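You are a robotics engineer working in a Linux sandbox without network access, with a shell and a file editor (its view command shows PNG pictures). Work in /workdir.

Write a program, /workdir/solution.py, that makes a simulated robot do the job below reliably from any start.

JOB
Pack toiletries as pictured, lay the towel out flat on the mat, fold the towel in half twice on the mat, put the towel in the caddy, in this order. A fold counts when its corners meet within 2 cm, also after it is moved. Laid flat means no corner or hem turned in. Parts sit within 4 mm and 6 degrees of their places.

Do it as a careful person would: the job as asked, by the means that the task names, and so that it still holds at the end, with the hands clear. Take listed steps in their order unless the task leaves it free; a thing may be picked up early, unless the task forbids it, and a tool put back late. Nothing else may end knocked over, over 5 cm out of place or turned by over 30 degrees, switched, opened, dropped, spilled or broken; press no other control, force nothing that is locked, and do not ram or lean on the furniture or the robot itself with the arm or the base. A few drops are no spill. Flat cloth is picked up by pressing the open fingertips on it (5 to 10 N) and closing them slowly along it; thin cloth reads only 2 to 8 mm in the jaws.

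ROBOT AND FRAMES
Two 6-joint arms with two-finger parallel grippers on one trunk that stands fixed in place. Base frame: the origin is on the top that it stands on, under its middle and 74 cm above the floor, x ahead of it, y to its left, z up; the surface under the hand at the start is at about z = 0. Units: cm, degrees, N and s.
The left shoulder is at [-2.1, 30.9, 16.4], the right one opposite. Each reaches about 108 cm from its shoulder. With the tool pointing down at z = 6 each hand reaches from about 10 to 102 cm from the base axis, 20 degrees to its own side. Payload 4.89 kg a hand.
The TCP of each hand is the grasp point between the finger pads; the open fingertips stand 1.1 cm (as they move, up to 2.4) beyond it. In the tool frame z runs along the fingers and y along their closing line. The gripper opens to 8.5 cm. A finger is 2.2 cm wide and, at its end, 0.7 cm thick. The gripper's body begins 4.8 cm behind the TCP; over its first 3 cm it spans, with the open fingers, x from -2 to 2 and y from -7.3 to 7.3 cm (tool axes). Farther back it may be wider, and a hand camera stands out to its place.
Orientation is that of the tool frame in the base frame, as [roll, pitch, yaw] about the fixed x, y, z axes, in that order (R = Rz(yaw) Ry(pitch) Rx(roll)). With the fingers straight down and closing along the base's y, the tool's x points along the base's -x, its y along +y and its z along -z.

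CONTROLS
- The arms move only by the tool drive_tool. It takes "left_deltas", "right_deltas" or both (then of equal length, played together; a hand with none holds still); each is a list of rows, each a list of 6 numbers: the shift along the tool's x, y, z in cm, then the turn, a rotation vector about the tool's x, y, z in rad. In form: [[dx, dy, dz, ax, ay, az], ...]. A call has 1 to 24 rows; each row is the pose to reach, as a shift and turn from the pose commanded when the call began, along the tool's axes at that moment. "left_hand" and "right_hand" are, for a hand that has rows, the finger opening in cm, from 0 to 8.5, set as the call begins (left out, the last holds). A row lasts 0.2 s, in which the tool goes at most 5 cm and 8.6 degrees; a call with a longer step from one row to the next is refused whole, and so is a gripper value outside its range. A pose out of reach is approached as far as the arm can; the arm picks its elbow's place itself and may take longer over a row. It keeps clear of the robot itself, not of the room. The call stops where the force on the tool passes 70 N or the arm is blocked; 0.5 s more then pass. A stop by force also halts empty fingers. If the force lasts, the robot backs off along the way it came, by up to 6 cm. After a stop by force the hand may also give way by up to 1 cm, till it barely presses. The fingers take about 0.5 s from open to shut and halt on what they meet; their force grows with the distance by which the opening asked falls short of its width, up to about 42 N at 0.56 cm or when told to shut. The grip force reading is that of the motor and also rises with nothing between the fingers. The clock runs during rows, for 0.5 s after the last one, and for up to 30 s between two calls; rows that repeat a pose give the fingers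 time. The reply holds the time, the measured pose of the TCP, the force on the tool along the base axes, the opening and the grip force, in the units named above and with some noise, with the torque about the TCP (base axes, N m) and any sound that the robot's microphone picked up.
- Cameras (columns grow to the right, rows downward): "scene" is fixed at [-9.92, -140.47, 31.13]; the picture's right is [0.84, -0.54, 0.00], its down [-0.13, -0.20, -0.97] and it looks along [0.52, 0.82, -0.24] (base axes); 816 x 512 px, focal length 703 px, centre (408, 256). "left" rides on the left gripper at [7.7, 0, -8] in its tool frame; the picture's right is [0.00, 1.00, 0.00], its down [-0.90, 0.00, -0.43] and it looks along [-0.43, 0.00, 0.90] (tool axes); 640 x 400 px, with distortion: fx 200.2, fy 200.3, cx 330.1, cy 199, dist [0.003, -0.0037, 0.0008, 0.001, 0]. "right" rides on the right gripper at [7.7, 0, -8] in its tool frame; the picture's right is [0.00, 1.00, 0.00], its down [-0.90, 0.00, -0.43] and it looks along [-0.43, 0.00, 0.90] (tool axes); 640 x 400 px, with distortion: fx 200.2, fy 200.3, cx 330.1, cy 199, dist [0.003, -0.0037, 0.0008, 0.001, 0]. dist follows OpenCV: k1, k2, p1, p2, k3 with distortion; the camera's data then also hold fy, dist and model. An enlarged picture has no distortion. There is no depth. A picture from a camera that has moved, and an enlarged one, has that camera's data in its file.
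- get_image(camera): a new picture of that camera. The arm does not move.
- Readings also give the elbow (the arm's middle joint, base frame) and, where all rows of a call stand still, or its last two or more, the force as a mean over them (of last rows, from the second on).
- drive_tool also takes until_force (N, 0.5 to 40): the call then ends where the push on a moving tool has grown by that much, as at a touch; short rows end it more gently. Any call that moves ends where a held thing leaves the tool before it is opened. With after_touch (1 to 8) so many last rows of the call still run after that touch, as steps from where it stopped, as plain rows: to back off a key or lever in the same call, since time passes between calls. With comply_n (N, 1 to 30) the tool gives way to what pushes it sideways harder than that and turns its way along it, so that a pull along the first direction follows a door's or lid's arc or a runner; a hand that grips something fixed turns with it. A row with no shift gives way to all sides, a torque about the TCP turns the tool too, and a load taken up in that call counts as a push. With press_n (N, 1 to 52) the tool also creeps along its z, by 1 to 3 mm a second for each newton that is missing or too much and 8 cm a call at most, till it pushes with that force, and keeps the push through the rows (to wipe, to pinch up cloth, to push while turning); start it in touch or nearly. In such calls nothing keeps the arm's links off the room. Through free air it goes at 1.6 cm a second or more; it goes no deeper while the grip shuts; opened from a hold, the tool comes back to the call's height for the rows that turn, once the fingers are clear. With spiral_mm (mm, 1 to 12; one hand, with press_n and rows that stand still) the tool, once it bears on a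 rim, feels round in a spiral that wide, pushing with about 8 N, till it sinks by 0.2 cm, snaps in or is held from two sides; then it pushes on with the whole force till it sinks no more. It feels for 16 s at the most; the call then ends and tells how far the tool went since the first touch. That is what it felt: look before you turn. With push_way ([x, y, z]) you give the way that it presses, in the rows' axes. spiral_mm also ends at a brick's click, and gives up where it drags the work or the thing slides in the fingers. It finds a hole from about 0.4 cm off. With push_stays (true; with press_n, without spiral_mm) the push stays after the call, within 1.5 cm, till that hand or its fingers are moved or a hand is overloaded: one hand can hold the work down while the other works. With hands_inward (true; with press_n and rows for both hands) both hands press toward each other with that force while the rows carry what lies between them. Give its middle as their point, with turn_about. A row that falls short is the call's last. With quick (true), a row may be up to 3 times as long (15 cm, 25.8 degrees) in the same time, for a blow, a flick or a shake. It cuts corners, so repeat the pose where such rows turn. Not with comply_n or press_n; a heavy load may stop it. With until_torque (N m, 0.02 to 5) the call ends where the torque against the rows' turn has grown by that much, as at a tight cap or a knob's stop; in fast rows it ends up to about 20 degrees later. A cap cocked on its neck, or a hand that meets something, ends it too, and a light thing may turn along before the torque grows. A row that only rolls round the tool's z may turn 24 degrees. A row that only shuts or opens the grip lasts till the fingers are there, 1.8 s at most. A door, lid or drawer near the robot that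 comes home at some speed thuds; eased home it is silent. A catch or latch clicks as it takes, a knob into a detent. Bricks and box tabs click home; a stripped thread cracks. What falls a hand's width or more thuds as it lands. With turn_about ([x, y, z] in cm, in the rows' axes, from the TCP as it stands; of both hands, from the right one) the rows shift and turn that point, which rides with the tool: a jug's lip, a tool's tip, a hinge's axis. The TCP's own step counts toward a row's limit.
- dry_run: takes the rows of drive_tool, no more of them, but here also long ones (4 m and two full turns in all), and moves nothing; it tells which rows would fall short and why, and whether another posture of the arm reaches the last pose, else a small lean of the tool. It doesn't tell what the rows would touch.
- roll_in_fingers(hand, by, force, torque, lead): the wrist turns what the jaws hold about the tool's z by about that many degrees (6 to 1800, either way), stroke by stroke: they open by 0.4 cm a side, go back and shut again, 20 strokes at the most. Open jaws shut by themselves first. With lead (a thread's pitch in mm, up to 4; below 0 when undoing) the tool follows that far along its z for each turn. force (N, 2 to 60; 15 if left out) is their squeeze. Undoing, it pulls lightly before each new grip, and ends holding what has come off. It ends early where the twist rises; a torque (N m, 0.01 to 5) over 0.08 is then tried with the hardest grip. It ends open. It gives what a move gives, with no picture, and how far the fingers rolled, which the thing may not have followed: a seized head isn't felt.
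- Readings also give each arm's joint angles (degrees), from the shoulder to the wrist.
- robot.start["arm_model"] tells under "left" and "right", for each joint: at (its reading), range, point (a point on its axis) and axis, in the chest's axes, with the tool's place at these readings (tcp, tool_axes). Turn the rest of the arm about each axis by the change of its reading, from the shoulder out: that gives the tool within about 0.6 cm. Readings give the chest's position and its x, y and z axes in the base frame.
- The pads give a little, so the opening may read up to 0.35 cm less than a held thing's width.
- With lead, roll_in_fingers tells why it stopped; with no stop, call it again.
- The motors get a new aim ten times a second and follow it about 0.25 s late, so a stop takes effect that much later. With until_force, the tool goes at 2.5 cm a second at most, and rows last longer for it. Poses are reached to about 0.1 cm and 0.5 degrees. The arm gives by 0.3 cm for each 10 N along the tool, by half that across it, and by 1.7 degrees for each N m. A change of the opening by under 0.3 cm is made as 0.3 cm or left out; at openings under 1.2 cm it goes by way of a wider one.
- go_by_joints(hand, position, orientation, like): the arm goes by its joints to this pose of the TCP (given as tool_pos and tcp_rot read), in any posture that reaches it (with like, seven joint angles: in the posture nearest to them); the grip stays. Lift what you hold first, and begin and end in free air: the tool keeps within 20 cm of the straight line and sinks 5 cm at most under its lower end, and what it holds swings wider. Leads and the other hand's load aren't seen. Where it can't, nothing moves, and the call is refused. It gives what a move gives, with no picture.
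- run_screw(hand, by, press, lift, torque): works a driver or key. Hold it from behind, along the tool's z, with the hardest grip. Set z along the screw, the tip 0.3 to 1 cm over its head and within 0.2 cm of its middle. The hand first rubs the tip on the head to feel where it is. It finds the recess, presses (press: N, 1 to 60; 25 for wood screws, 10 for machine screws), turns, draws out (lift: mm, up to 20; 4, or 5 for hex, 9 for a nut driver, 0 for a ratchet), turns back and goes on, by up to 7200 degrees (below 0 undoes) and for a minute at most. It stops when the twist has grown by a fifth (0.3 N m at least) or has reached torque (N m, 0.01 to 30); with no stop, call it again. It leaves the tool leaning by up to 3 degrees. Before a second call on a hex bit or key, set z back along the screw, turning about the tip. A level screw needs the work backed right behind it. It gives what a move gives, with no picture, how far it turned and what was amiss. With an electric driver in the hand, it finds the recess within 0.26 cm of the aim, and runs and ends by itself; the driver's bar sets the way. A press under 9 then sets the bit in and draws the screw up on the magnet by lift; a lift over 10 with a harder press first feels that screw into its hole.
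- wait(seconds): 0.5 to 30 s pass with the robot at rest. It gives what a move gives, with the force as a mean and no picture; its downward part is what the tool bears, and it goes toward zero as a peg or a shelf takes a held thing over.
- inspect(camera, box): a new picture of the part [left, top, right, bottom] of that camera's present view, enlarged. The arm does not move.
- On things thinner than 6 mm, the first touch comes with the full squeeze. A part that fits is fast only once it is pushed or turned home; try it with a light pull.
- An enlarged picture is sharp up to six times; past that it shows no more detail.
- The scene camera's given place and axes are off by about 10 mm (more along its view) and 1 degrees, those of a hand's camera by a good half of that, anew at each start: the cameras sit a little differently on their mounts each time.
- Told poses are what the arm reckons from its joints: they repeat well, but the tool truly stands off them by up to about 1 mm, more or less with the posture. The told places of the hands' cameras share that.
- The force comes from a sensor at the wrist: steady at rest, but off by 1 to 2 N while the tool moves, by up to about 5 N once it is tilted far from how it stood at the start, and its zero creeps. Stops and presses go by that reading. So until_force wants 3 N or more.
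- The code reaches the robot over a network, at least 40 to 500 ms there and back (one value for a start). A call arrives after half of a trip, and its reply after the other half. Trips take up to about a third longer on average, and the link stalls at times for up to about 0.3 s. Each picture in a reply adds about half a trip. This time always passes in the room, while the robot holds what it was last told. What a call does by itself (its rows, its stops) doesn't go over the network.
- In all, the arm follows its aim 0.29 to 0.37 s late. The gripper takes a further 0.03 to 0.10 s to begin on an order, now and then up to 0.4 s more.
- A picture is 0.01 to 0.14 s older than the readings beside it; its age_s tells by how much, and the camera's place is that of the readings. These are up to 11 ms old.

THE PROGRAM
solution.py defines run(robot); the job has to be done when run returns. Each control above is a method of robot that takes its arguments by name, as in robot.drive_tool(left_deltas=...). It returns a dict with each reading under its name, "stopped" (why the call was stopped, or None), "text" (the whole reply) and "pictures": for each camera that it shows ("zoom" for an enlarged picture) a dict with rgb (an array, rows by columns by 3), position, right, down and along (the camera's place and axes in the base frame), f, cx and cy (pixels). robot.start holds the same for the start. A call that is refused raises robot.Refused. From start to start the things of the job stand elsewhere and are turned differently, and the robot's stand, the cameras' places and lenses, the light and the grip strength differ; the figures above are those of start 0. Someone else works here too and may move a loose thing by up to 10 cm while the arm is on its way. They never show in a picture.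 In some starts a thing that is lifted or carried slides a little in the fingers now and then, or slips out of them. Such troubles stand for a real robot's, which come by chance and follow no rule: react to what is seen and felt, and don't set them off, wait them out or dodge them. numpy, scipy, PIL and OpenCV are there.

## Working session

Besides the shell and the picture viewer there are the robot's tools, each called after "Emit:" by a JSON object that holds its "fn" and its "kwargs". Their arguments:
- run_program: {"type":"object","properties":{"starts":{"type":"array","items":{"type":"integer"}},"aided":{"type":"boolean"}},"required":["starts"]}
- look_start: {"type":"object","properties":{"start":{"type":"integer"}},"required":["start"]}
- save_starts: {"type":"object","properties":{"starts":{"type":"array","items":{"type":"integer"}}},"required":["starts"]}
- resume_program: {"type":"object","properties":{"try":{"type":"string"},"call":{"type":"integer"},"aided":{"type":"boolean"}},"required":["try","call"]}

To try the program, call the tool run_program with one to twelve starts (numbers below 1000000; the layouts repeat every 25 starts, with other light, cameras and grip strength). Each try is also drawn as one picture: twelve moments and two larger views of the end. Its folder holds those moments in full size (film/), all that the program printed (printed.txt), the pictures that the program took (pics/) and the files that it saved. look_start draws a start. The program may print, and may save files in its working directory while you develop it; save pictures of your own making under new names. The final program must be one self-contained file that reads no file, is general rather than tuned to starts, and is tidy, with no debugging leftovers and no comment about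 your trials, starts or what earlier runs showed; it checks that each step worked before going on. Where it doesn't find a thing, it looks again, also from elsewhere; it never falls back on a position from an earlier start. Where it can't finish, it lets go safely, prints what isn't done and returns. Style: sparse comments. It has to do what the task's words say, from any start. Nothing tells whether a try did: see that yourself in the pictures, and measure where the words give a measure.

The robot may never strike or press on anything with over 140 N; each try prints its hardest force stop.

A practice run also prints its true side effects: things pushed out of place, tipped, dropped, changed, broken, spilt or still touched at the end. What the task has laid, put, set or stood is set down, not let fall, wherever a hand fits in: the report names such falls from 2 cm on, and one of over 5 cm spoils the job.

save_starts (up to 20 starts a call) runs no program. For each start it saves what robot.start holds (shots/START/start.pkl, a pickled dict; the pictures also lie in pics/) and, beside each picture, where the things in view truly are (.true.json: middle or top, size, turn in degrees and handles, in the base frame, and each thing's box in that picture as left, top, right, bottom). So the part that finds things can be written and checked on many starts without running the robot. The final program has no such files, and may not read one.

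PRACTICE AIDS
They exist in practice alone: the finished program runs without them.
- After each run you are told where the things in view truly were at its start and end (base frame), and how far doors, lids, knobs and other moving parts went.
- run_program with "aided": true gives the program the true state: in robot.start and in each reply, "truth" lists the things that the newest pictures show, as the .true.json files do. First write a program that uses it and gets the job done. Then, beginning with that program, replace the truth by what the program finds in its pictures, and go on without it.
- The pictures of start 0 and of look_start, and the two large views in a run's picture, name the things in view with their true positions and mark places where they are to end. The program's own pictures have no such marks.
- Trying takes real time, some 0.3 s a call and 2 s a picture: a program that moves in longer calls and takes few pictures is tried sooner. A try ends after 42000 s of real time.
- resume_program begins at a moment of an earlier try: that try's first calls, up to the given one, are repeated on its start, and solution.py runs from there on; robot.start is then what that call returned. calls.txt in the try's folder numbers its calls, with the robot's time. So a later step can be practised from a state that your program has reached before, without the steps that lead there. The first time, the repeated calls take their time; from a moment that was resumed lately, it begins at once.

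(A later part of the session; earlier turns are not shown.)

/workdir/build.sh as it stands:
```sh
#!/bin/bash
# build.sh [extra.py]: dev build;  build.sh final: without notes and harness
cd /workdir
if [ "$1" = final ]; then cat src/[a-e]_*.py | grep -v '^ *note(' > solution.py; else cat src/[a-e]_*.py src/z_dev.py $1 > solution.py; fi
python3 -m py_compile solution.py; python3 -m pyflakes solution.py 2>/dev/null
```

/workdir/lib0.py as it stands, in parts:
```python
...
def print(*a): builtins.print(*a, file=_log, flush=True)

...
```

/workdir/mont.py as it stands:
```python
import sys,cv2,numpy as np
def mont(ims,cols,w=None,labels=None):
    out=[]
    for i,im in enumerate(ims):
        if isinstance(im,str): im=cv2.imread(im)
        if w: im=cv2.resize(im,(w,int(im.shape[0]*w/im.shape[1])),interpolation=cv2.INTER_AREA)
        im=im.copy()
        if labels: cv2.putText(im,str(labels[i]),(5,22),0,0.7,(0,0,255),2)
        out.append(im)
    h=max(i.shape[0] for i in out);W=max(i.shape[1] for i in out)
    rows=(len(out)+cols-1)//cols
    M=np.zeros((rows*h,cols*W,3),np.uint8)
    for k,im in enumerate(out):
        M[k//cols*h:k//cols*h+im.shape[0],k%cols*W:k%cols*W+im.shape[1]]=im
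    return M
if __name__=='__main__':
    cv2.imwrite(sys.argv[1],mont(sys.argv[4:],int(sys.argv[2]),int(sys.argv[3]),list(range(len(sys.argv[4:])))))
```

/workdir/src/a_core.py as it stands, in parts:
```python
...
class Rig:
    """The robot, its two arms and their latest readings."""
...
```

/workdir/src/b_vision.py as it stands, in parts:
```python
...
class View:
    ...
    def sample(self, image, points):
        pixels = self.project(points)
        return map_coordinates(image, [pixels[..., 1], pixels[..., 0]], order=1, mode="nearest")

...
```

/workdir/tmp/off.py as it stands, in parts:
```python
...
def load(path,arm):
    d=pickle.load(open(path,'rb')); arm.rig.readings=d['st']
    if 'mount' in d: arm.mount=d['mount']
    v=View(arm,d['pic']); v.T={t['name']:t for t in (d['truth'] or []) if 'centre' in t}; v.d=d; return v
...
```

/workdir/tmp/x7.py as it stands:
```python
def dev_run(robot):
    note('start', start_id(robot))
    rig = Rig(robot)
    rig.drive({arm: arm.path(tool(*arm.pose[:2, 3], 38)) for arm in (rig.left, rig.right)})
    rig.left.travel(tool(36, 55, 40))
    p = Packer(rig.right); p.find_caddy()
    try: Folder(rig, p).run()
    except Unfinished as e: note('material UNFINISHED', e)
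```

```bash
cd /workdir; cat sm.sh st.py lg.sh see.py tmp/off.py
```

```text
python3 st.py $1 | grep -v -E "^==" | tr '\n' ' ' | sed 's/# start/\n/g; s/  */ /g; s/# WIDTH//g; s/pinch//g; s/# material/m/g; s/\[ /[/g; s/ \]/]/g'; echo
import sys,glob,re,ast,numpy as np
for d in sorted(glob.glob('runs/%s_*'%sys.argv[1]),key=lambda s:int(s.split('start')[1].split('_')[0])):
    print('==',d); last=None
    for l in open(d+'/log.txt'):
        m=re.match(r'(\d+) ',l)
        if m: n=m.group(1)
        if l.startswith('      = towel'): last=l
        if '# start' in l or 'WIDTH' in l or '# material' in l: print(l.strip())
        if '# STAGE' in l:
            c=np.array(ast.literal_eval(last[last.index('[['):last.index(']]')+2])); s=l.split()[-1]
            ex=''
            if s=='flat': ex='yaw %.1f mid %s'%(np.degrees(np.arctan2(*(c[0]-c[1]+c[3]-c[2])[[0,1]]*(-1,1))),c.mean(0)[:2].round(1))
            if s=='once': ex='c3-c0 %s c2-c1 %s'%((c[3]-c[0]).round(1),(c[2]-c[1]).round(1))
            if s in('twice','stowed','hang'): ex='c0 %s c2 %s c3 %s max %.1f'%((c[0]-c[1]).round(1),(c[2]-c[1]).round(1),(c[3]-c[1]).round(1),max(np.linalg.norm((a-b)[:2]) for a in c for b in c))
            print('  ',n,s,ex,last[last.index(']]')+2:].strip())
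        if 'pinch' in l and "'press_n'" in l: print('     ',n,'pinch',l.split()[2],re.search(r' o=\S+',l).group(0))
        if 'STOP' in l and 'touch' not in l: print('     ',l[:40],l[l.index('STOP'):][:90].strip())
#!/bin/bash
# lg.sh RUN FROM TO : compact log between call numbers
awk -v a=$2 -v b=$3 '/^[0-9]+ /{n=$1} /^w[0-9]+/{n=substr($1,2,3)+0} n>=a&&n<=b' runs/$1/log.txt | sed -E "s/'(right|left)_hand'/h/; s/'until_force'/uf/; s/'press_n'/pn/; s/stopped in row//; s/ +/ /g; s/, /,/g; s/-?180\.0,-?0\.[01],//; s/-?179\.[89],-?0\.[01],//" | cut -c1-${4:-200}
# see.py RUN_GLOB PATTERN [cols] [width]: montage of saved views -> tmp/m.jpg
import sys,glob,pickle,re,cv2
from mont import mont
fs=[f for f in sorted(glob.glob(f'runs/{sys.argv[1]}/w*.pkl')) if re.search(sys.argv[2],f.split('/')[-1])]
cv2.imwrite('tmp/m.jpg',mont([pickle.load(open(f,'rb'))['pic']['rgb'][...,::-1] for f in fs],int(sys.argv[3]) if len(sys.argv)>3 else 4,int(sys.argv[4]) if len(sys.argv)>4 else 480,[f.split('start')[1][:-4] for f in fs])); print(len(fs))
import pickle,glob,time,sys,os
sys.path.insert(0,'/workdir')
for f in sorted(glob.glob('/workdir/src/[a-e]_*.py')): exec(compile(open(f).read(),f,'exec'))
from mont import mont
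np.set_printoptions(precision=2,suppress=True,linewidth=200)
NAMES={CADDY:'caddy',DISH:'soap dish',SOAP:'pink soap',LID:'soap dish lid',BOTTLE:'travel shampoo',CAP:'shampoo cap'}
class Fake: start={}
def load(path,arm):
    d=pickle.load(open(path,'rb')); arm.rig.readings=d['st']
    if 'mount' in d: arm.mount=d['mount']
    v=View(arm,d['pic']); v.T={t['name']:t for t in (d['truth'] or []) if 'centre' in t}; v.d=d; return v
def tpose(T,th):
    t=T[NAMES[th]]; return frame(*t['centre'][:2],t['foot_top_z'][0],t['yaw']+(90 if th is CADDY else 0))
def err(a,b): return np.r_[spot(a)-spot(b),wrap(heading(a)-heading(b),180)]
def draw(v,*masks):
    im=v.rgb[...,::-1].astype(np.uint8).copy()
    for m,c in zip(masks,[(0,0,255),(255,255,255),(0,255,255),(255,0,255)]*5):
        cv2.drawContours(im,cv2.findContours(m.astype(np.uint8),cv2.RETR_LIST,cv2.CHAIN_APPROX_NONE)[0],-1,c,1)
    return im
```

```bash
cd /workdir && ./build.sh "tmp/ids.py tmp/x7.py" && wc -l solution.py && ls runs | tail -12
```

```text
(no output)
```

Emit:
{"fn": "run_program", "kwargs": {"starts": [0,3,8,19,6,22], "aided": true}}

```text
start 0: the program ran to its end; ended at 285 s after 108 calls; force stops 0; side effects: none; picture: runs/032_start0/film.png
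truly, at the start (base frame, cm): caddy middle [29.3, -91.4, 1.6], turned -90.0 degrees; soap dish middle [29.2, -68.5, 1.3], turned -92.0 degrees; pink soap middle [37.7, -68.8, 1.6], turned -87.0 degrees; travel shampoo middle [43.5, -77.0, 5.1], turned -2.0 degrees; soap dish lid middle [46.0, -69.0, 1.5], turned -92.0 degrees; shampoo cap middle [32.5, -76.7, 1.3], turned 88.0 degrees; towel middle [33.1, -20.4, 0.4], its own corners [[21.3, 3.8, 0.3], [17.3, -40.1, 0.5], [44.6, -43.6, 0.4], [48.3, -0.3, 0.3]], 100% lying open; mat top [38.5, -33.0, 0.2], turned -90.0 degrees; caddy top [24.6, -91.4, 0.4], turned -90.0 degrees; mosquito trap middle [47.0, 4.5, 6.8], turned -90.0 degrees; emergency lantern middle [47.3, 16.4, 7.5], turned -90.0 degrees; white toiletry tray middle [37.6, -71.3, 0.6], turned -92.0 degrees; green lead middle [32.0, 13.8, 0.2]; wifi router middle [48.1, 27.8, 7.3], turned -90.0 degrees; yellow lead middle [22.5, 10.3, 0.2]
truly, at the end (base frame, cm): caddy middle [29.3, -91.4, 1.6], turned -90.0 degrees; soap dish middle [29.2, -68.5, 1.3], turned -92.0 degrees; pink soap middle [37.7, -68.8, 1.6], turned -87.0 degrees; travel shampoo middle [43.5, -77.0, 5.1], turned -2.0 degrees; soap dish lid middle [46.0, -69.0, 1.5], turned -92.0 degrees; shampoo cap middle [32.5, -76.7, 1.3], turned 88.0 degrees; towel middle [23.8, -91.8, 1.7], its own corners [[15.0, -84.3, 2.1], [13.8, -86.3, 0.8], [14.5, -85.5, 1.2], [13.4, -85.3, 1.8]], 26% lying open; mat top [38.5, -33.0, 0.2], turned -90.0 degrees; caddy top [24.6, -91.4, 0.4], turned -90.0 degrees; white toiletry tray middle [37.6, -71.3, 0.6], turned -92.0 degrees; charging chart middle [63.9, 39.0, 18.7], turned -90.0 degrees; wifi router middle [48.1, 27.8, 7.3], turned -90.0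 degrees; green small plug middle [34.2, 28.5, 0.5], turned 0.0 degrees; green wide plug middle [29.8, 28.6, 0.5], turned 0.0 degrees; caddy leaflet middle [64.6, -82.0, 13.3], turned -90.0 degrees; yellow small plug middle [24.7, 24.2, 0.6], turned 0.0 degrees

start 3: the program ran to its end; ended at 205 s after 92 calls; force stops 0; side effects: none; picture: runs/032_start3/film.png
truly, at the start (base frame, cm): caddy middle [36.1, -41.2, 1.6], turned -90.0 degrees; soap dish middle [32.0, -18.7, 1.3], turned -90.0 degrees; pink soap middle [40.5, -18.7, 1.6], turned -85.0 degrees; travel shampoo middle [46.5, -26.8, 5.1], turned 0.0 degrees; soap dish lid middle [48.8, -18.7, 1.5], turned -90.0 degrees; shampoo cap middle [35.5, -26.8, 1.3], turned 90.0 degrees; towel middle [37.9, 29.8, 0.4], its own corners [[21.7, 51.1, 1.0], [26.3, 7.3, 0.4], [53.8, 9.3, 0.4], [48.1, 50.4, 0.3]], 100% lying open; mat top [38.5, 17.0, 0.2], turned -90.0 degrees; caddy top [31.4, -41.2, 0.4], turned -90.0 degrees; caddy leaflet middle [64.6, -32.0, 13.3], turned -90.0 degrees; white toiletry tray middle [40.5, -21.2, 0.6], turned -90.0 degrees
truly, at the end (base frame, cm): caddy middle [36.1, -41.2, 1.6], turned -90.0 degrees; soap dish middle [32.0, -18.7, 1.3], turned -90.0 degrees; pink soap middle [40.5, -18.7, 1.6], turned -85.0 degrees; travel shampoo middle [46.5, -26.8, 5.1], turned 0.0 degrees; soap dish lid middle [48.8, -18.7, 1.5], turned -90.0 degrees; shampoo cap middle [35.5, -26.8, 1.3], turned 90.0 degrees; towel middle [30.3, -41.2, 1.9], its own corners [[21.5, -33.9, 2.3], [20.8, -34.5, 0.8], [21.9, -33.7, 1.3], [20.1, -35.7, 1.5]], 26% lying open; mat top [38.5, 17.0, 0.2], turned -90.0 degrees; caddy top [31.4, -41.2, 0.4], turned -90.0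 degrees; white toiletry tray middle [40.5, -21.2, 0.6], turned -90.0 degrees; emergency lantern middle [47.3, 66.4, 7.5], turned -90.0 degrees; mosquito trap middle [46.6, 55.2, 6.8], turned -94.0 degrees; wifi router middle [48.1, 77.8, 7.3], turned -90.0 degrees; caddy leaflet middle [64.6, -32.0, 13.3], turned -90.0 degrees; green lead middle [32.0, 63.8, 0.2]; green small plug middle [34.2, 78.5, 0.5], turned 0.0 degrees

start 8: the program ran to its end; ended at 403 s after 149 calls; force stops 0; side effects: none; picture: runs/032_start8/film.png
truly, at the start (base frame, cm): caddy middle [31.1, -61.9, 1.6], turned -94.0 degrees; soap dish middle [31.5, -38.5, 1.3], turned -90.0 degrees; pink soap middle [40.0, -38.5, 1.6], turned -85.0 degrees; travel shampoo middle [46.0, -46.6, 5.1], turned 0.0 degrees; soap dish lid middle [48.3, -38.5, 1.5], turned -90.0 degrees; shampoo cap middle [35.0, -46.6, 1.3], turned 90.0 degrees; towel middle [37.8, 10.8, 0.5], its own corners [[23.0, 33.2, 1.0], [25.0, -10.7, 0.4], [52.3, -10.6, 0.4], [48.9, 29.9, 1.5]], 99% lying open; mat top [38.5, -3.0, 0.2], turned -90.0 degrees; caddy top [26.4, -61.5, 0.4], turned -94.0 degrees; mosquito trap middle [47.0, 34.5, 6.8], turned -90.0 degrees
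truly, at the end (base frame, cm): caddy middle [31.1, -61.9, 1.6], turned -94.0 degrees; soap dish middle [31.5, -38.5, 1.3], turned -90.0 degrees; pink soap middle [40.0, -38.5, 1.6], turned -85.0 degrees; travel shampoo middle [46.0, -46.6, 5.1], turned 0.0 degrees; soap dish lid middle [48.3, -38.5, 1.5], turned -90.0 degrees; shampoo cap middle [35.0, -46.6, 1.3], turned 90.0 degrees; towel middle [35.7, -13.2, 1.3], its own corners [[33.6, -25.7, 1.7], [29.4, -23.2, 0.5], [29.3, -23.7, 1.5], [34.8, -26.2, 0.4]], 29% lying open; mat top [38.5, -3.0, 0.2], turned -90.0 degrees; caddy top [26.4, -61.5, 0.4], turned -94.0 degrees; white toiletry tray middle [40.0, -41.0, 0.6], turned -90.0 degrees; emergency lantern middle [47.3, 46.4, 7.5], turned -90.0 degrees; mosquito trap middle [47.0, 34.5, 6.8], turned -90.0 degrees; green lead middle [32.0, 43.8, 0.2]; yellow lead middle [22.5, 40.3, 0.2]; charging chart middle [63.8, 69.0, 18.7], turned -90.0 degrees; caddy leaflet middle [64.6, -52.0, 13.3], turned -90.0 degrees

start 19: the program ran to its end; ended at 228 s after 92 calls; force stops 0; side effects: none; picture: runs/032_start19/film.png
truly, at the start (base frame, cm): caddy middle [36.5, -37.1, 1.6], turned -92.0 degrees; soap dish middle [22.2, -14.2, 1.3], turned -87.0 degrees; pink soap middle [30.7, -13.8, 1.6], turned -82.0 degrees; travel shampoo middle [37.1, -21.6, 5.1], turned 3.0 degrees; soap dish lid middle [39.0, -13.4, 1.5], turned -87.0 degrees; shampoo cap middle [26.1, -22.1, 1.3], turned 93.0 degrees; towel middle [37.0, 34.7, 0.5], its own corners [[17.9, 53.5, 0.3], [27.9, 11.3, 0.4], [54.9, 16.2, 0.4], [44.6, 54.8, 2.0]], 100% lying open; mat top [38.5, 22.0, 0.2], turned -90.0 degrees; caddy top [31.8, -36.9, 0.4], turned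 -92.0 degrees; caddy leaflet middle [64.6, -27.0, 13.3], turned -90.0 degrees; white toiletry tray middle [30.8, -16.3, 0.6], turned -87.0 degrees; mosquito trap middle [47.0, 59.5, 6.8], turned -90.0 degrees
truly, at the end (base frame, cm): caddy middle [36.5, -37.1, 1.6], turned -92.0 degrees; soap dish middle [22.2, -14.2, 1.3], turned -87.0 degrees; pink soap middle [30.7, -13.8, 1.6], turned -82.0 degrees; travel shampoo middle [37.1, -21.6, 5.1], turned 3.0 degrees; soap dish lid middle [39.0, -13.4, 1.5], turned -87.0 degrees; shampoo cap middle [26.1, -22.1, 1.3], turned 93.0 degrees; towel middle [30.8, -36.6, 1.7], its own corners [[20.8, -29.7, 2.3], [20.5, -31.3, 0.9], [21.0, -30.9, 1.4], [19.8, -31.8, 0.8]], 26% lying open; caddy top [31.8, -36.9, 0.4], turned -92.0 degrees; white toiletry tray middle [30.8, -16.3, 0.6], turned -87.0 degrees; emergency lantern middle [47.3, 71.4, 7.5], turned -90.0 degrees; mosquito trap middle [47.0, 59.5, 6.8], turned -90.0 degrees; wifi router middle [48.1, 82.8, 7.3], turned -90.0 degrees; caddy leaflet middle [64.6, -27.0, 13.3], turned -90.0 degrees; green lead middle [32.0, 68.8, 0.2]; green small plug middle [34.2, 83.5, 0.5], turned 0.0 degrees; yellow small plug middle [24.7, 79.2, 0.6], turned 0.0 degrees

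start 6: the program ran to its end; ended at 282 s after 142 calls; force stops 0; side effects: striped towel is still touched; picture: runs/032_start6/film.png
truly, at the start (base frame, cm): caddy middle [34.5, -92.2, 1.6], turned -89.0 degrees; soap dish middle [30.7, -69.4, 1.3], turned -89.0 degrees; pink soap middle [39.2, -69.3, 1.6], turned -84.0 degrees; travel shampoo middle [45.3, -77.4, 5.1], turned 1.0 degrees; soap dish lid middle [47.5, -69.3, 1.5], turned -89.0 degrees; shampoo cap middle [34.3, -77.5, 1.3], turned 91.0 degrees; towel middle [34.6, -21.3, 0.4], its own corners [[21.6, 2.2, 1.0], [19.6, -41.8, 0.4], [47.1, -44.2, 0.4], [49.1, -0.2, 0.3]], 100% lying open; mat top [38.5, -33.0, 0.2], turned -90.0 degrees; caddy top [29.8, -92.3, 0.4], turned -89.0 degrees; mosquito trap middle [47.0, 4.5, 6.8], turned -90.0 degrees; emergency lantern middle [47.3, 16.4, 7.5], turned -90.0 degrees; green lead middle [32.0, 13.8, 0.2]; yellow lead middle [22.5, 10.3, 0.2]; wifi router middle [48.1, 27.8, 7.3], turned -90.0 degrees; white toiletry tray middle [39.2, -71.8, 0.6], turned -89.0 degrees; green small plug middle [34.2, 28.5, 0.5], turned 0.0 degrees
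truly, at the end (base frame, cm): caddy middle [34.5, -92.2, 1.6], turned -89.0 degrees; soap dish middle [30.7, -69.4, 1.3], turned -89.0 degrees; pink soap middle [39.2, -69.3, 1.6], turned -84.0 degrees; travel shampoo middle [45.3, -77.4, 5.1], turned 1.0 degrees; soap dish lid middle [47.5, -69.3, 1.5], turned -89.0 degrees; shampoo cap middle [34.3, -77.5, 1.3], turned 91.0 degrees; towel middle [22.6, -31.5, 0.9], its own corners [[20.1, -8.1, 0.5], [11.9, -50.7, 0.3], [18.4, -52.4, 2.7], [26.6, -11.0, 2.3]], 51% lying open; mat top [38.5, -33.0, 0.2], turned -90.0 degrees; caddy top [29.8, -92.3, 0.4], turned -89.0 degrees; mosquito trap middle [47.0, 4.5, 6.8], turned -90.0 degrees; yellow lead middle [22.5, 10.3, 0.2]; green lead middle [32.0, 13.8, 0.2]; emergency lantern middle [47.3, 16.4, 7.5], turned -90.0 degrees; charging chart middle [63.9, 39.0, 18.7], turned -90.0 degrees; wifi router middle [48.1, 27.8, 7.3], turned -90.0 degrees; yellow small plug middle [24.7, 24.2, 0.6], turned 0.0 degrees

start 22: the program ran to its end; ended at 286 s after 121 calls; force stops 0; side effects: none; picture: runs/032_start22/film.png
truly, at the start (base frame, cm): caddy middle [33.6, -51.5, 1.6], turned -89.0 degrees; soap dish middle [27.7, -28.7, 1.3], turned -88.0 degrees; pink soap middle [36.2, -28.4, 1.6], turned -83.0 degrees; travel shampoo middle [42.4, -36.4, 5.1], turned 2.0 degrees; soap dish lid middle [44.5, -28.2, 1.5], turned -88.0 degrees; shampoo cap middle [31.4, -36.7, 1.3], turned 92.0 degrees; towel middle [37.8, 19.6, 0.4], its own corners [[24.6, 42.9, 0.8], [23.2, -1.1, 0.4], [50.7, -3.1, 0.4], [50.7, 39.8, 1.3]], 100% lying open; mat top [38.5, 7.0, 0.2], turned -90.0 degrees; caddy top [28.9, -51.6, 0.4], turned -89.0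 degrees; caddy leaflet middle [64.6, -42.0, 13.3], turned -90.0 degrees; white toiletry tray middle [36.3, -30.9, 0.6], turned -88.0 degrees; mosquito trap middle [46.9, 44.6, 6.8], turned -91.0 degrees
truly, at the end (base frame, cm): caddy middle [33.6, -51.5, 1.6], turned -89.0 degrees; soap dish middle [27.7, -28.7, 1.3], turned -88.0 degrees; pink soap middle [36.2, -28.4, 1.6], turned -83.0 degrees; travel shampoo middle [42.4, -36.4, 5.1], turned 2.0 degrees; soap dish lid middle [44.5, -28.2, 1.5], turned -88.0 degrees; shampoo cap middle [31.4, -36.7, 1.3], turned 92.0 degrees; towel middle [27.1, -52.2, 1.8], its own corners [[16.5, -44.8, 2.2], [18.0, -47.0, 0.7], [17.6, -46.4, 1.3], [16.5, -46.1, 0.7]], 27% lying open; caddy top [28.9, -51.6, 0.4], turned -89.0 degrees; white toiletry tray middle [36.3, -30.9, 0.6], turned -88.0 degrees; emergency lantern middle [47.3, 56.4, 7.5], turned -90.0 degrees; mosquito trap middle [46.9, 44.6, 6.8], turned -91.0 degrees; wifi router middle [48.1, 67.8, 7.3], turned -90.0 degrees; green lead middle [32.0, 53.8, 0.2]; green small plug middle [34.2, 68.5, 0.5], turned 0.0 degrees; caddy leaflet middle [64.6, -42.0, 13.3], turned -90.0 degrees; charging chart middle [63.9, 79.0, 18.7], turned -90.0 degrees
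```

```bash
cd /workdir; python3 st.py 032; grep -h -E "left calibrated|# mat " runs/032_*/log.txt
```

```text
== runs/032_start0
# start 0
   23 flat yaw -5.0 mid [ 32.9 -20. ] 0.7 1.0
   34 flat yaw -1.7 mid [ 39.9 -31.2] 0.7 1.0
   46 flat yaw 0.5 mid [ 41.4 -32.5] 0.7 1.0
      55 pinch l  o=0.41
      55 pinch r  o=0.41
# WIDTH r [7.06 1.71] 13.50
# WIDTH l [ 8.23 -2.54] 14.06
# WIDTH r [7.08 1.63] 13.60
# WIDTH l [ 7.12 -3.  ] 13.62
   69 once c3-c0 [ 0.2 -1.3  1.3] c2-c1 [ 0.  -0.6  0.8] 1.8 0.52
      75 pinch r  o=0.89
# WIDTH [5.18 9.28] 23.33
# WIDTH [5.49 7.87] 23.22
# WIDTH [5.28 7.35] 22.83
   89 twice c0 [-1.3 -0.8  1.7] c2 [ 0.  -0.7  0.6] c3 [-0.3 -1.9  1. ] max 1.9 3.4 0.28
      96 pinch r  o=1.63
   98 hang c0 [-1.  -1.7  2.8] c2 [-0.4 -0.7  1. ] c3 [-0.5 -1.6  0.5] max 2.0 25.0 0.1
   107 stowed c0 [1.2 2.  1.3] c2 [0.7 0.8 0.4] c3 [-0.4  1.   1. ] max 2.3 4.2 0.26
== runs/032_start3
# start 3
   22 flat yaw 6.9 mid [37.5 29.5] 1.8 1.0
   32 flat yaw 0.5 mid [41.2 18.2] 1.0 1.0
      41 pinch l  o=0.45
      41 pinch r  o=0.47
# WIDTH l [ 7.88 -3.19] 13.66
# WIDTH r [7.57 1.22] 13.41
# WIDTH l [ 7.38 -2.97] 13.68
# WIDTH r [7.47 1.57] 13.45
   55 once c3-c0 [ 0.3 -1.3  1.3] c2-c1 [ 0.1 -0.5  0.9] 1.8 0.53
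      61 pinch l  o=0.72
# WIDTH [5.45 9.31] 22.87
# WIDTH [5.4  8.29] 22.64
   73 twice c0 [-0.1 -1.5  1.7] c2 [ 0.  -0.5  0.7] c3 [ 1.3 -2.5  0.7] max 2.8 3.8 0.27
      80 pinch r  o=1.68
   82 hang c0 [ 0.2 -2.2  3.1] c2 [-0.2 -0.5  1.3] c3 [ 1.  -1.2  0.1] max 2.2 25.2 0.1
   91 stowed c0 [0.8 0.6 1.5] c2 [1.2 0.8 0.5] c3 [-0.7 -1.2  0.8] max 2.8 4.7 0.26
== runs/032_start6
# start 6
   23 flat yaw -2.6 mid [ 34.4 -21. ] 1.0 1.0
   34 flat yaw -1.6 mid [ 40.9 -31.8] 0.7 1.0
      43 pinch l  o=0.43
      43 pinch r  o=0.53
# WIDTH r [7.35 1.72] 13.39
# WIDTH l [ 7.71 -2.98] 13.74
# WIDTH r [7.34 1.68] 13.49
# WIDTH l [ 7.09 -3.11] 13.51
   57 once c3-c0 [ 7.1 -1.7  1.6] c2-c1 [ 6.4 -0.4  2.6] 3.1 0.5
   65 once c3-c0 [ 6.8 -1.6  1.8] c2-c1 [ 5.7 -1.   3.1] 3.5 0.51
   74 once c3-c0 [ 6.5 -2.9  1.8] c2-c1 [ 6.5 -1.7  2.5] 2.8 0.51
   81 once c3-c0 [ 6.5 -2.9  1.8] c2-c1 [ 6.5 -1.7  2.5] 2.8 0.51
   88 once c3-c0 [ 6.5 -2.9  1.8] c2-c1 [ 6.5 -1.7  2.5] 2.8 0.51
   95 once c3-c0 [ 6.5 -2.9  1.8] c2-c1 [ 6.5 -1.7  2.5] 2.8 0.51
   102 once c3-c0 [ 6.5 -2.9  1.8] c2-c1 [ 6.5 -1.7  2.5] 2.8 0.51
   109 once c3-c0 [ 6.5 -2.9  1.8] c2-c1 [ 6.5 -1.7  2.5] 2.8 0.51
   116 once c3-c0 [ 6.5 -2.9  1.8] c2-c1 [ 6.5 -1.7  2.5] 2.8 0.51
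   123 once c3-c0 [ 6.5 -2.9  1.8] c2-c1 [ 6.5 -1.7  2.5] 2.8 0.51
   130 once c3-c0 [ 6.5 -2.9  1.8] c2-c1 [ 6.5 -1.7  2.5] 2.8 0.51
   137 once c3-c0 [ 6.5 -2.9  1.8] c2-c1 [ 6.5 -1.7  2.5] 2.8 0.51
# material UNFINISHED the towel would not lie as it should
== runs/032_start8
# start 8
   22 flat yaw 3.7 mid [37.3 10.5] 3.1 0.99
   32 flat yaw 0.5 mid [41.4 -1.8] 0.9 1.0
      41 pinch l  o=0.4
      41 pinch r  o=0.55
# WIDTH r [7.14 2.22] 13.12
# WIDTH l [ 8.38 -2.68] 14.48
# WIDTH r [7.62 1.6 ] 13.50
# WIDTH l [ 6.74 -2.99] 13.55
   55 once c3-c0 [ 8.  -0.1  2.4] c2-c1 [-0.1 -0.4  1. ] 4.1 0.51
   63 once c3-c0 [ 0.4 -0.8  0.6] c2-c1 [-0.1 -0.4  1. ] 2.2 0.51
      69 pinch r  o=0.84
# WIDTH [ 4.98 10.78] 22.79
# WIDTH [5.45 9.14] 22.13
   81 twice c0 [ 4.2 -2.5  1.2] c2 [-0.1 -0.5  1. ] c3 [ 5.4 -3.  -0.1] max 6.2 3.4 0.29
   88 twice c0 [ 4.2 -2.5  1.2] c2 [-0.1 -0.5  1. ] c3 [ 5.4 -3.  -0.1] max 6.2 3.4 0.29
   95 twice c0 [ 4.2 -2.5  1.2] c2 [-0.1 -0.5  1. ] c3 [ 5.4 -3.  -0.1] max 6.2 3.4 0.29
   102 twice c0 [ 4.2 -2.5  1.2] c2 [-0.1 -0.5  1. ] c3 [ 5.4 -3.  -0.1] max 6.2 3.4 0.29
   109 twice c0 [ 4.2 -2.5  1.2] c2 [-0.1 -0.5  1. ] c3 [ 5.4 -3.  -0.1] max 6.2 3.4 0.29
   116 twice c0 [ 4.2 -2.5  1.2] c2 [-0.1 -0.5  1. ] c3 [ 5.4 -3.  -0.1] max 6.2 3.4 0.29
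   123 twice c0 [ 4.2 -2.5  1.2] c2 [-0.1 -0.5  1. ] c3 [ 5.4 -3.  -0.1] max 6.2 3.4 0.29
   130 twice c0 [ 4.2 -2.5  1.2] c2 [-0.1 -0.5  1. ] c3 [ 5.4 -3.  -0.1] max 6.2 3.4 0.29
   137 twice c0 [ 4.2 -2.5  1.2] c2 [-0.1 -0.5  1. ] c3 [ 5.4 -3.  -0.1] max 6.2 3.4 0.29
   144 twice c0 [ 4.2 -2.5  1.2] c2 [-0.1 -0.5  1. ] c3 [ 5.4 -3.  -0.1] max 6.2 3.4 0.29
# material UNFINISHED the towel would not lie as it should
== runs/032_start19
# start 19
   22 flat yaw 14.1 mid [36.3 34. ] 2.4 1.0
   32 flat yaw 2.1 mid [40.7 23.3] 1.0 1.0
      41 pinch l  o=0.44
      41 pinch r  o=0.44
# WIDTH l [ 7.99 -2.76] 13.85
# WIDTH r [7.16 1.85] 13.45
# WIDTH l [ 7.14 -3.09] 13.62
# WIDTH r [7.21 1.62] 13.46
   55 once c3-c0 [-0.1 -1.2  1. ] c2-c1 [-0.1 -0.6  0.6] 1.9 0.53
      61 pinch l  o=0.72
# WIDTH [5.94 8.62] 22.60
# WIDTH [5.42 8.3 ] 22.21
   73 twice c0 [-1.4 -0.8  1.5] c2 [-0.1 -0.3  0.6] c3 [ 0.3 -1.9  0.6] max 2.0 3.6 0.28
      80 pinch r  o=1.92
   82 hang c0 [-0.7 -2.5  2.8] c2 [-0.2 -0.9  0.9] c3 [ 0.  -1.7  0.1] max 2.6 25.2 0.09
   91 stowed c0 [0.3 1.6 1.4] c2 [0.5 0.4 0.5] c3 [-0.7 -0.5 -0.1] max 2.3 3.7 0.26
== runs/032_start22
# start 22
   22 flat yaw -0.9 mid [37.3 19.6] 1.4 1.0
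   32 flat yaw -0.0 mid [41.7  7.7] 1.0 1.0
      41 pinch l  o=0.44
      41 pinch r  o=0.44
# WIDTH l [ 8.01 -3.06] 13.60
# WIDTH r [7.19 1.47] 13.45
# WIDTH l [ 7.6  -2.99] 13.55
# WIDTH r [7.26 1.6 ] 13.48
   55 once c3-c0 [ 7.  -1.3  2. ] c2-c1 [5.6 0.  2.7] 3.2 0.51
   63 once c3-c0 [ 0.1 -1.1  1.2] c2-c1 [-0.6 -0.3  0.7] 2.0 0.51
      69 pinch l  o=0.84
# WIDTH [5.87 8.85] 22.00
# WIDTH [5.39 8.97] 22.01
   81 twice c0 [-2.2 -0.9  1.3] c2 [-0.5 -0.4  0.5] c3 [-1. -2.  0.] max 2.4 3.7 0.28
   88 twice c0 [-2.2 -1.4  1.3] c2 [-0.5 -0.4  0.5] c3 [-1.  -2.   0.1] max 2.6 3.6 0.28
   95 twice c0 [-2.1 -1.9  1.2] c2 [-0.5 -0.4  0.5] c3 [-1.  -2.   0.1] max 2.8 3.4 0.28
   102 twice c0 [-2.1 -1.9  1.2] c2 [-0.5 -0.4  0.5] c3 [-1.  -2.   0.1] max 2.8 3.4 0.28
      109 pinch r  o=1.64
   111 hang c0 [-1.7 -2.4  1.3] c2 [-0.6 -0.8  0.4] c3 [-1.  -1.9 -0.8] max 2.9 25.2 0.09
   120 stowed c0 [-1.5  2.2  1.5] c2 [-0.4  0.6  0.6] c3 [-1.5  0.9  0. ] max 2.7 4.5 0.27
  # mat [ 38.57 -32.81   0.    -0.14]
  # left calibrated 10.01 [ 38.55 -32.93   0.    -0.01] [ 0.45  0.06 -0.01] [ 0.15 -0.04 -0.16]
  # mat [38.7  22.11  0.   -0.15]
  # left calibrated 17.17 [38.48 21.95  0.    0.12] [-0.02 -0.48 -0.55] [-0.1  -0.32  0.2 ]
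  # mat [38.5   7.13  0.   -0.09]
  # left calibrated 24.70 [38.35  6.76  0.    0.71] [ 0.45  0.28 -0.4 ] [ 0.43  0.36 -0.38]
  # mat [38.64 17.26  0.   -0.07]
  # left calibrated 19.60 [38.43 16.98  0.    0.08] [-0.12 -0.13 -0.15] [0.1  0.49 0.06]
  # mat [ 38.81 -32.82   0.    -0.1 ]
  # left calibrated 17.20 [ 38.5  -32.88   0.    -0.21] [ 0.19 -0.2  -1.7 ] [ 0.51  0.02 -0.29]
  # mat [38.53 -2.85  0.   -0.14]
  # left calibrated 20.75 [38.5  -3.07  0.    0.04] [ 0.29 -0.12  0.34] [ 0.6   0.27 -0.12]
```

```bash
cd /workdir && ls runs/032_start6 | head -50; python3 see.py "032_*" "w0(55|57)_" 3 640
```

```text
calls.txt
film
film.png
log.txt
pics
printed.txt
solution.py
w004_find_caddy_r.pkl
w006_find_caddy_r.pkl
w009_find_caddy_r.pkl
w011_find_caddy_r.pkl
w013_find_mat_r.pkl
w016_find_mat_l.pkl
w018_find_mat_l.pkl
w020_find_mat_l.pkl
w024_overview_r.pkl
w035_overview_r.pkl
w038_look_closely_r.pkl
w039_look_closely_l.pkl
w046_aim_r.pkl
w047_aim_l.pkl
w049_aim_r.pkl
w050_aim_l.pkl
w058_overview_r.pkl
w066_overview_r.pkl
w075_overview_r.pkl
w077_look_closely_r.pkl
w082_overview_r.pkl
w084_look_closely_r.pkl
w089_overview_r.pkl
w091_look_closely_r.pkl
w096_overview_r.pkl
w098_look_closely_r.pkl
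w103_overview_r.pkl
w105_look_closely_r.pkl
w110_overview_r.pkl
w112_look_closely_r.pkl
w117_overview_r.pkl
w119_look_closely_r.pkl
w124_overview_r.pkl
w126_look_closely_r.pkl
w131_overview_r.pkl
w133_look_closely_r.pkl
w138_overview_r.pkl
w140_look_closely_r.pklTraceback (most recent call last):
  File "/workdir/see.py", line 5, in <module>
    cv2.imwrite('tmp/m.jpg',mont([pickle.load(open(f,'rb'))['pic']['rgb'][...,::-1] for f in fs],int(sys.argv[3]) if len(sys.argv)>3 else 4,int(sys.argv[4]) if len(sys.argv)>4 else 480,[f.split('start')[1][:-4] for f in fs])); print(len(fs))
                            ~~~~^^^^^^^^^^^^^^^^^^^^^^^^^^^^^^^^^^^^^^^^^^^^^^^^^^^^^^^^^^^^^^^^^^^^^^^^^^^^^^^^^^^^^^^^^^^^^^^^^^^^^^^^^^^^^^^^^^^^^^^^^^^^^^^^^^^^^^^^^^^^^^^^^^^^^^^^^^^^^^^^^^^^^^^^^^^^^^^^^^^^^^^^^^^^^^^^
  File "/workdir/mont.py", line 10, in mont
    h=max(i.shape[0] for i in out);W=max(i.shape[1] for i in out)
ValueError: max() iterable argument is empty
```

View /workdir/tmp/m.jpg

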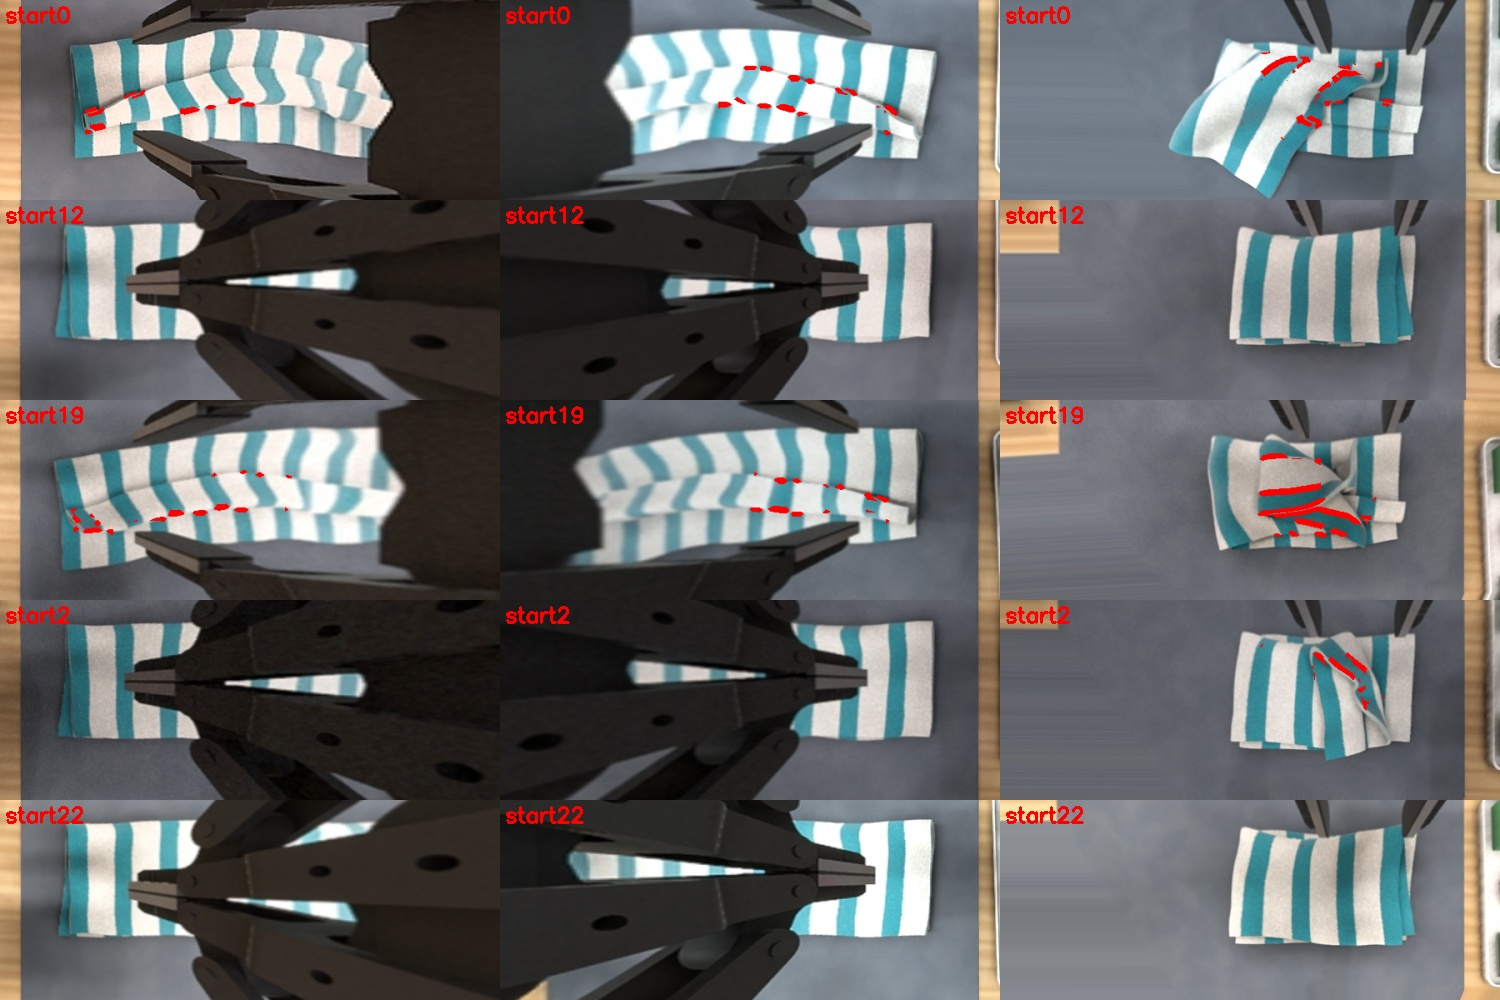

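```bash
cd /workdir && cat > crop.py <<'E'
# crop.py cols name... : top-down rectified crops of saved views (RUN_startN/wNNN) around the mat -> tmp/m.jpg
import sys
exec(open('/workdir/tmp/off.py').read())
rig=Rig(Fake); ims=[]; names=[]
for a in sys.argv[2:]:
    r,s,n=a.split(':')
    for f in sorted(glob.glob(f'/workdir/runs/{r}_start{s}/w{n}*.pkl')+glob.glob(f'/workdir/runs/{r}_start{s}_*/w{n}*.pkl')):
        v=load(f,rig.left if f.endswith('l.pkl') else rig.right); c=np.array(v.T['towel']['centre'])
        g=np.stack(np.meshgrid(np.arange(17,-17,-.1),np.arange(27,-27,-.1),[0],indexing='ij'),-1)[:,:,0]+c
        im=np.dstack([v.sample(v.rgb[...,k],g) for k in (2,1,0)]).astype(np.uint8).copy()
        ims.append(im); names.append(f.split('start')[1][:-4])
cv2.imwrite('/workdir/tmp/m.jpg',mont(ims,int(sys.argv[1]),min(540,1600//int(sys.argv[1])),names)); print(len(ims))
E
python3 crop.py 4 032:6:058 032:6:066 032:8:056 032:8:064 032:8:082 032:22:056 032:22:064 032:22:082 032:22:103 032:0:090 032:3:074 032:19:074
```

```text
12
```

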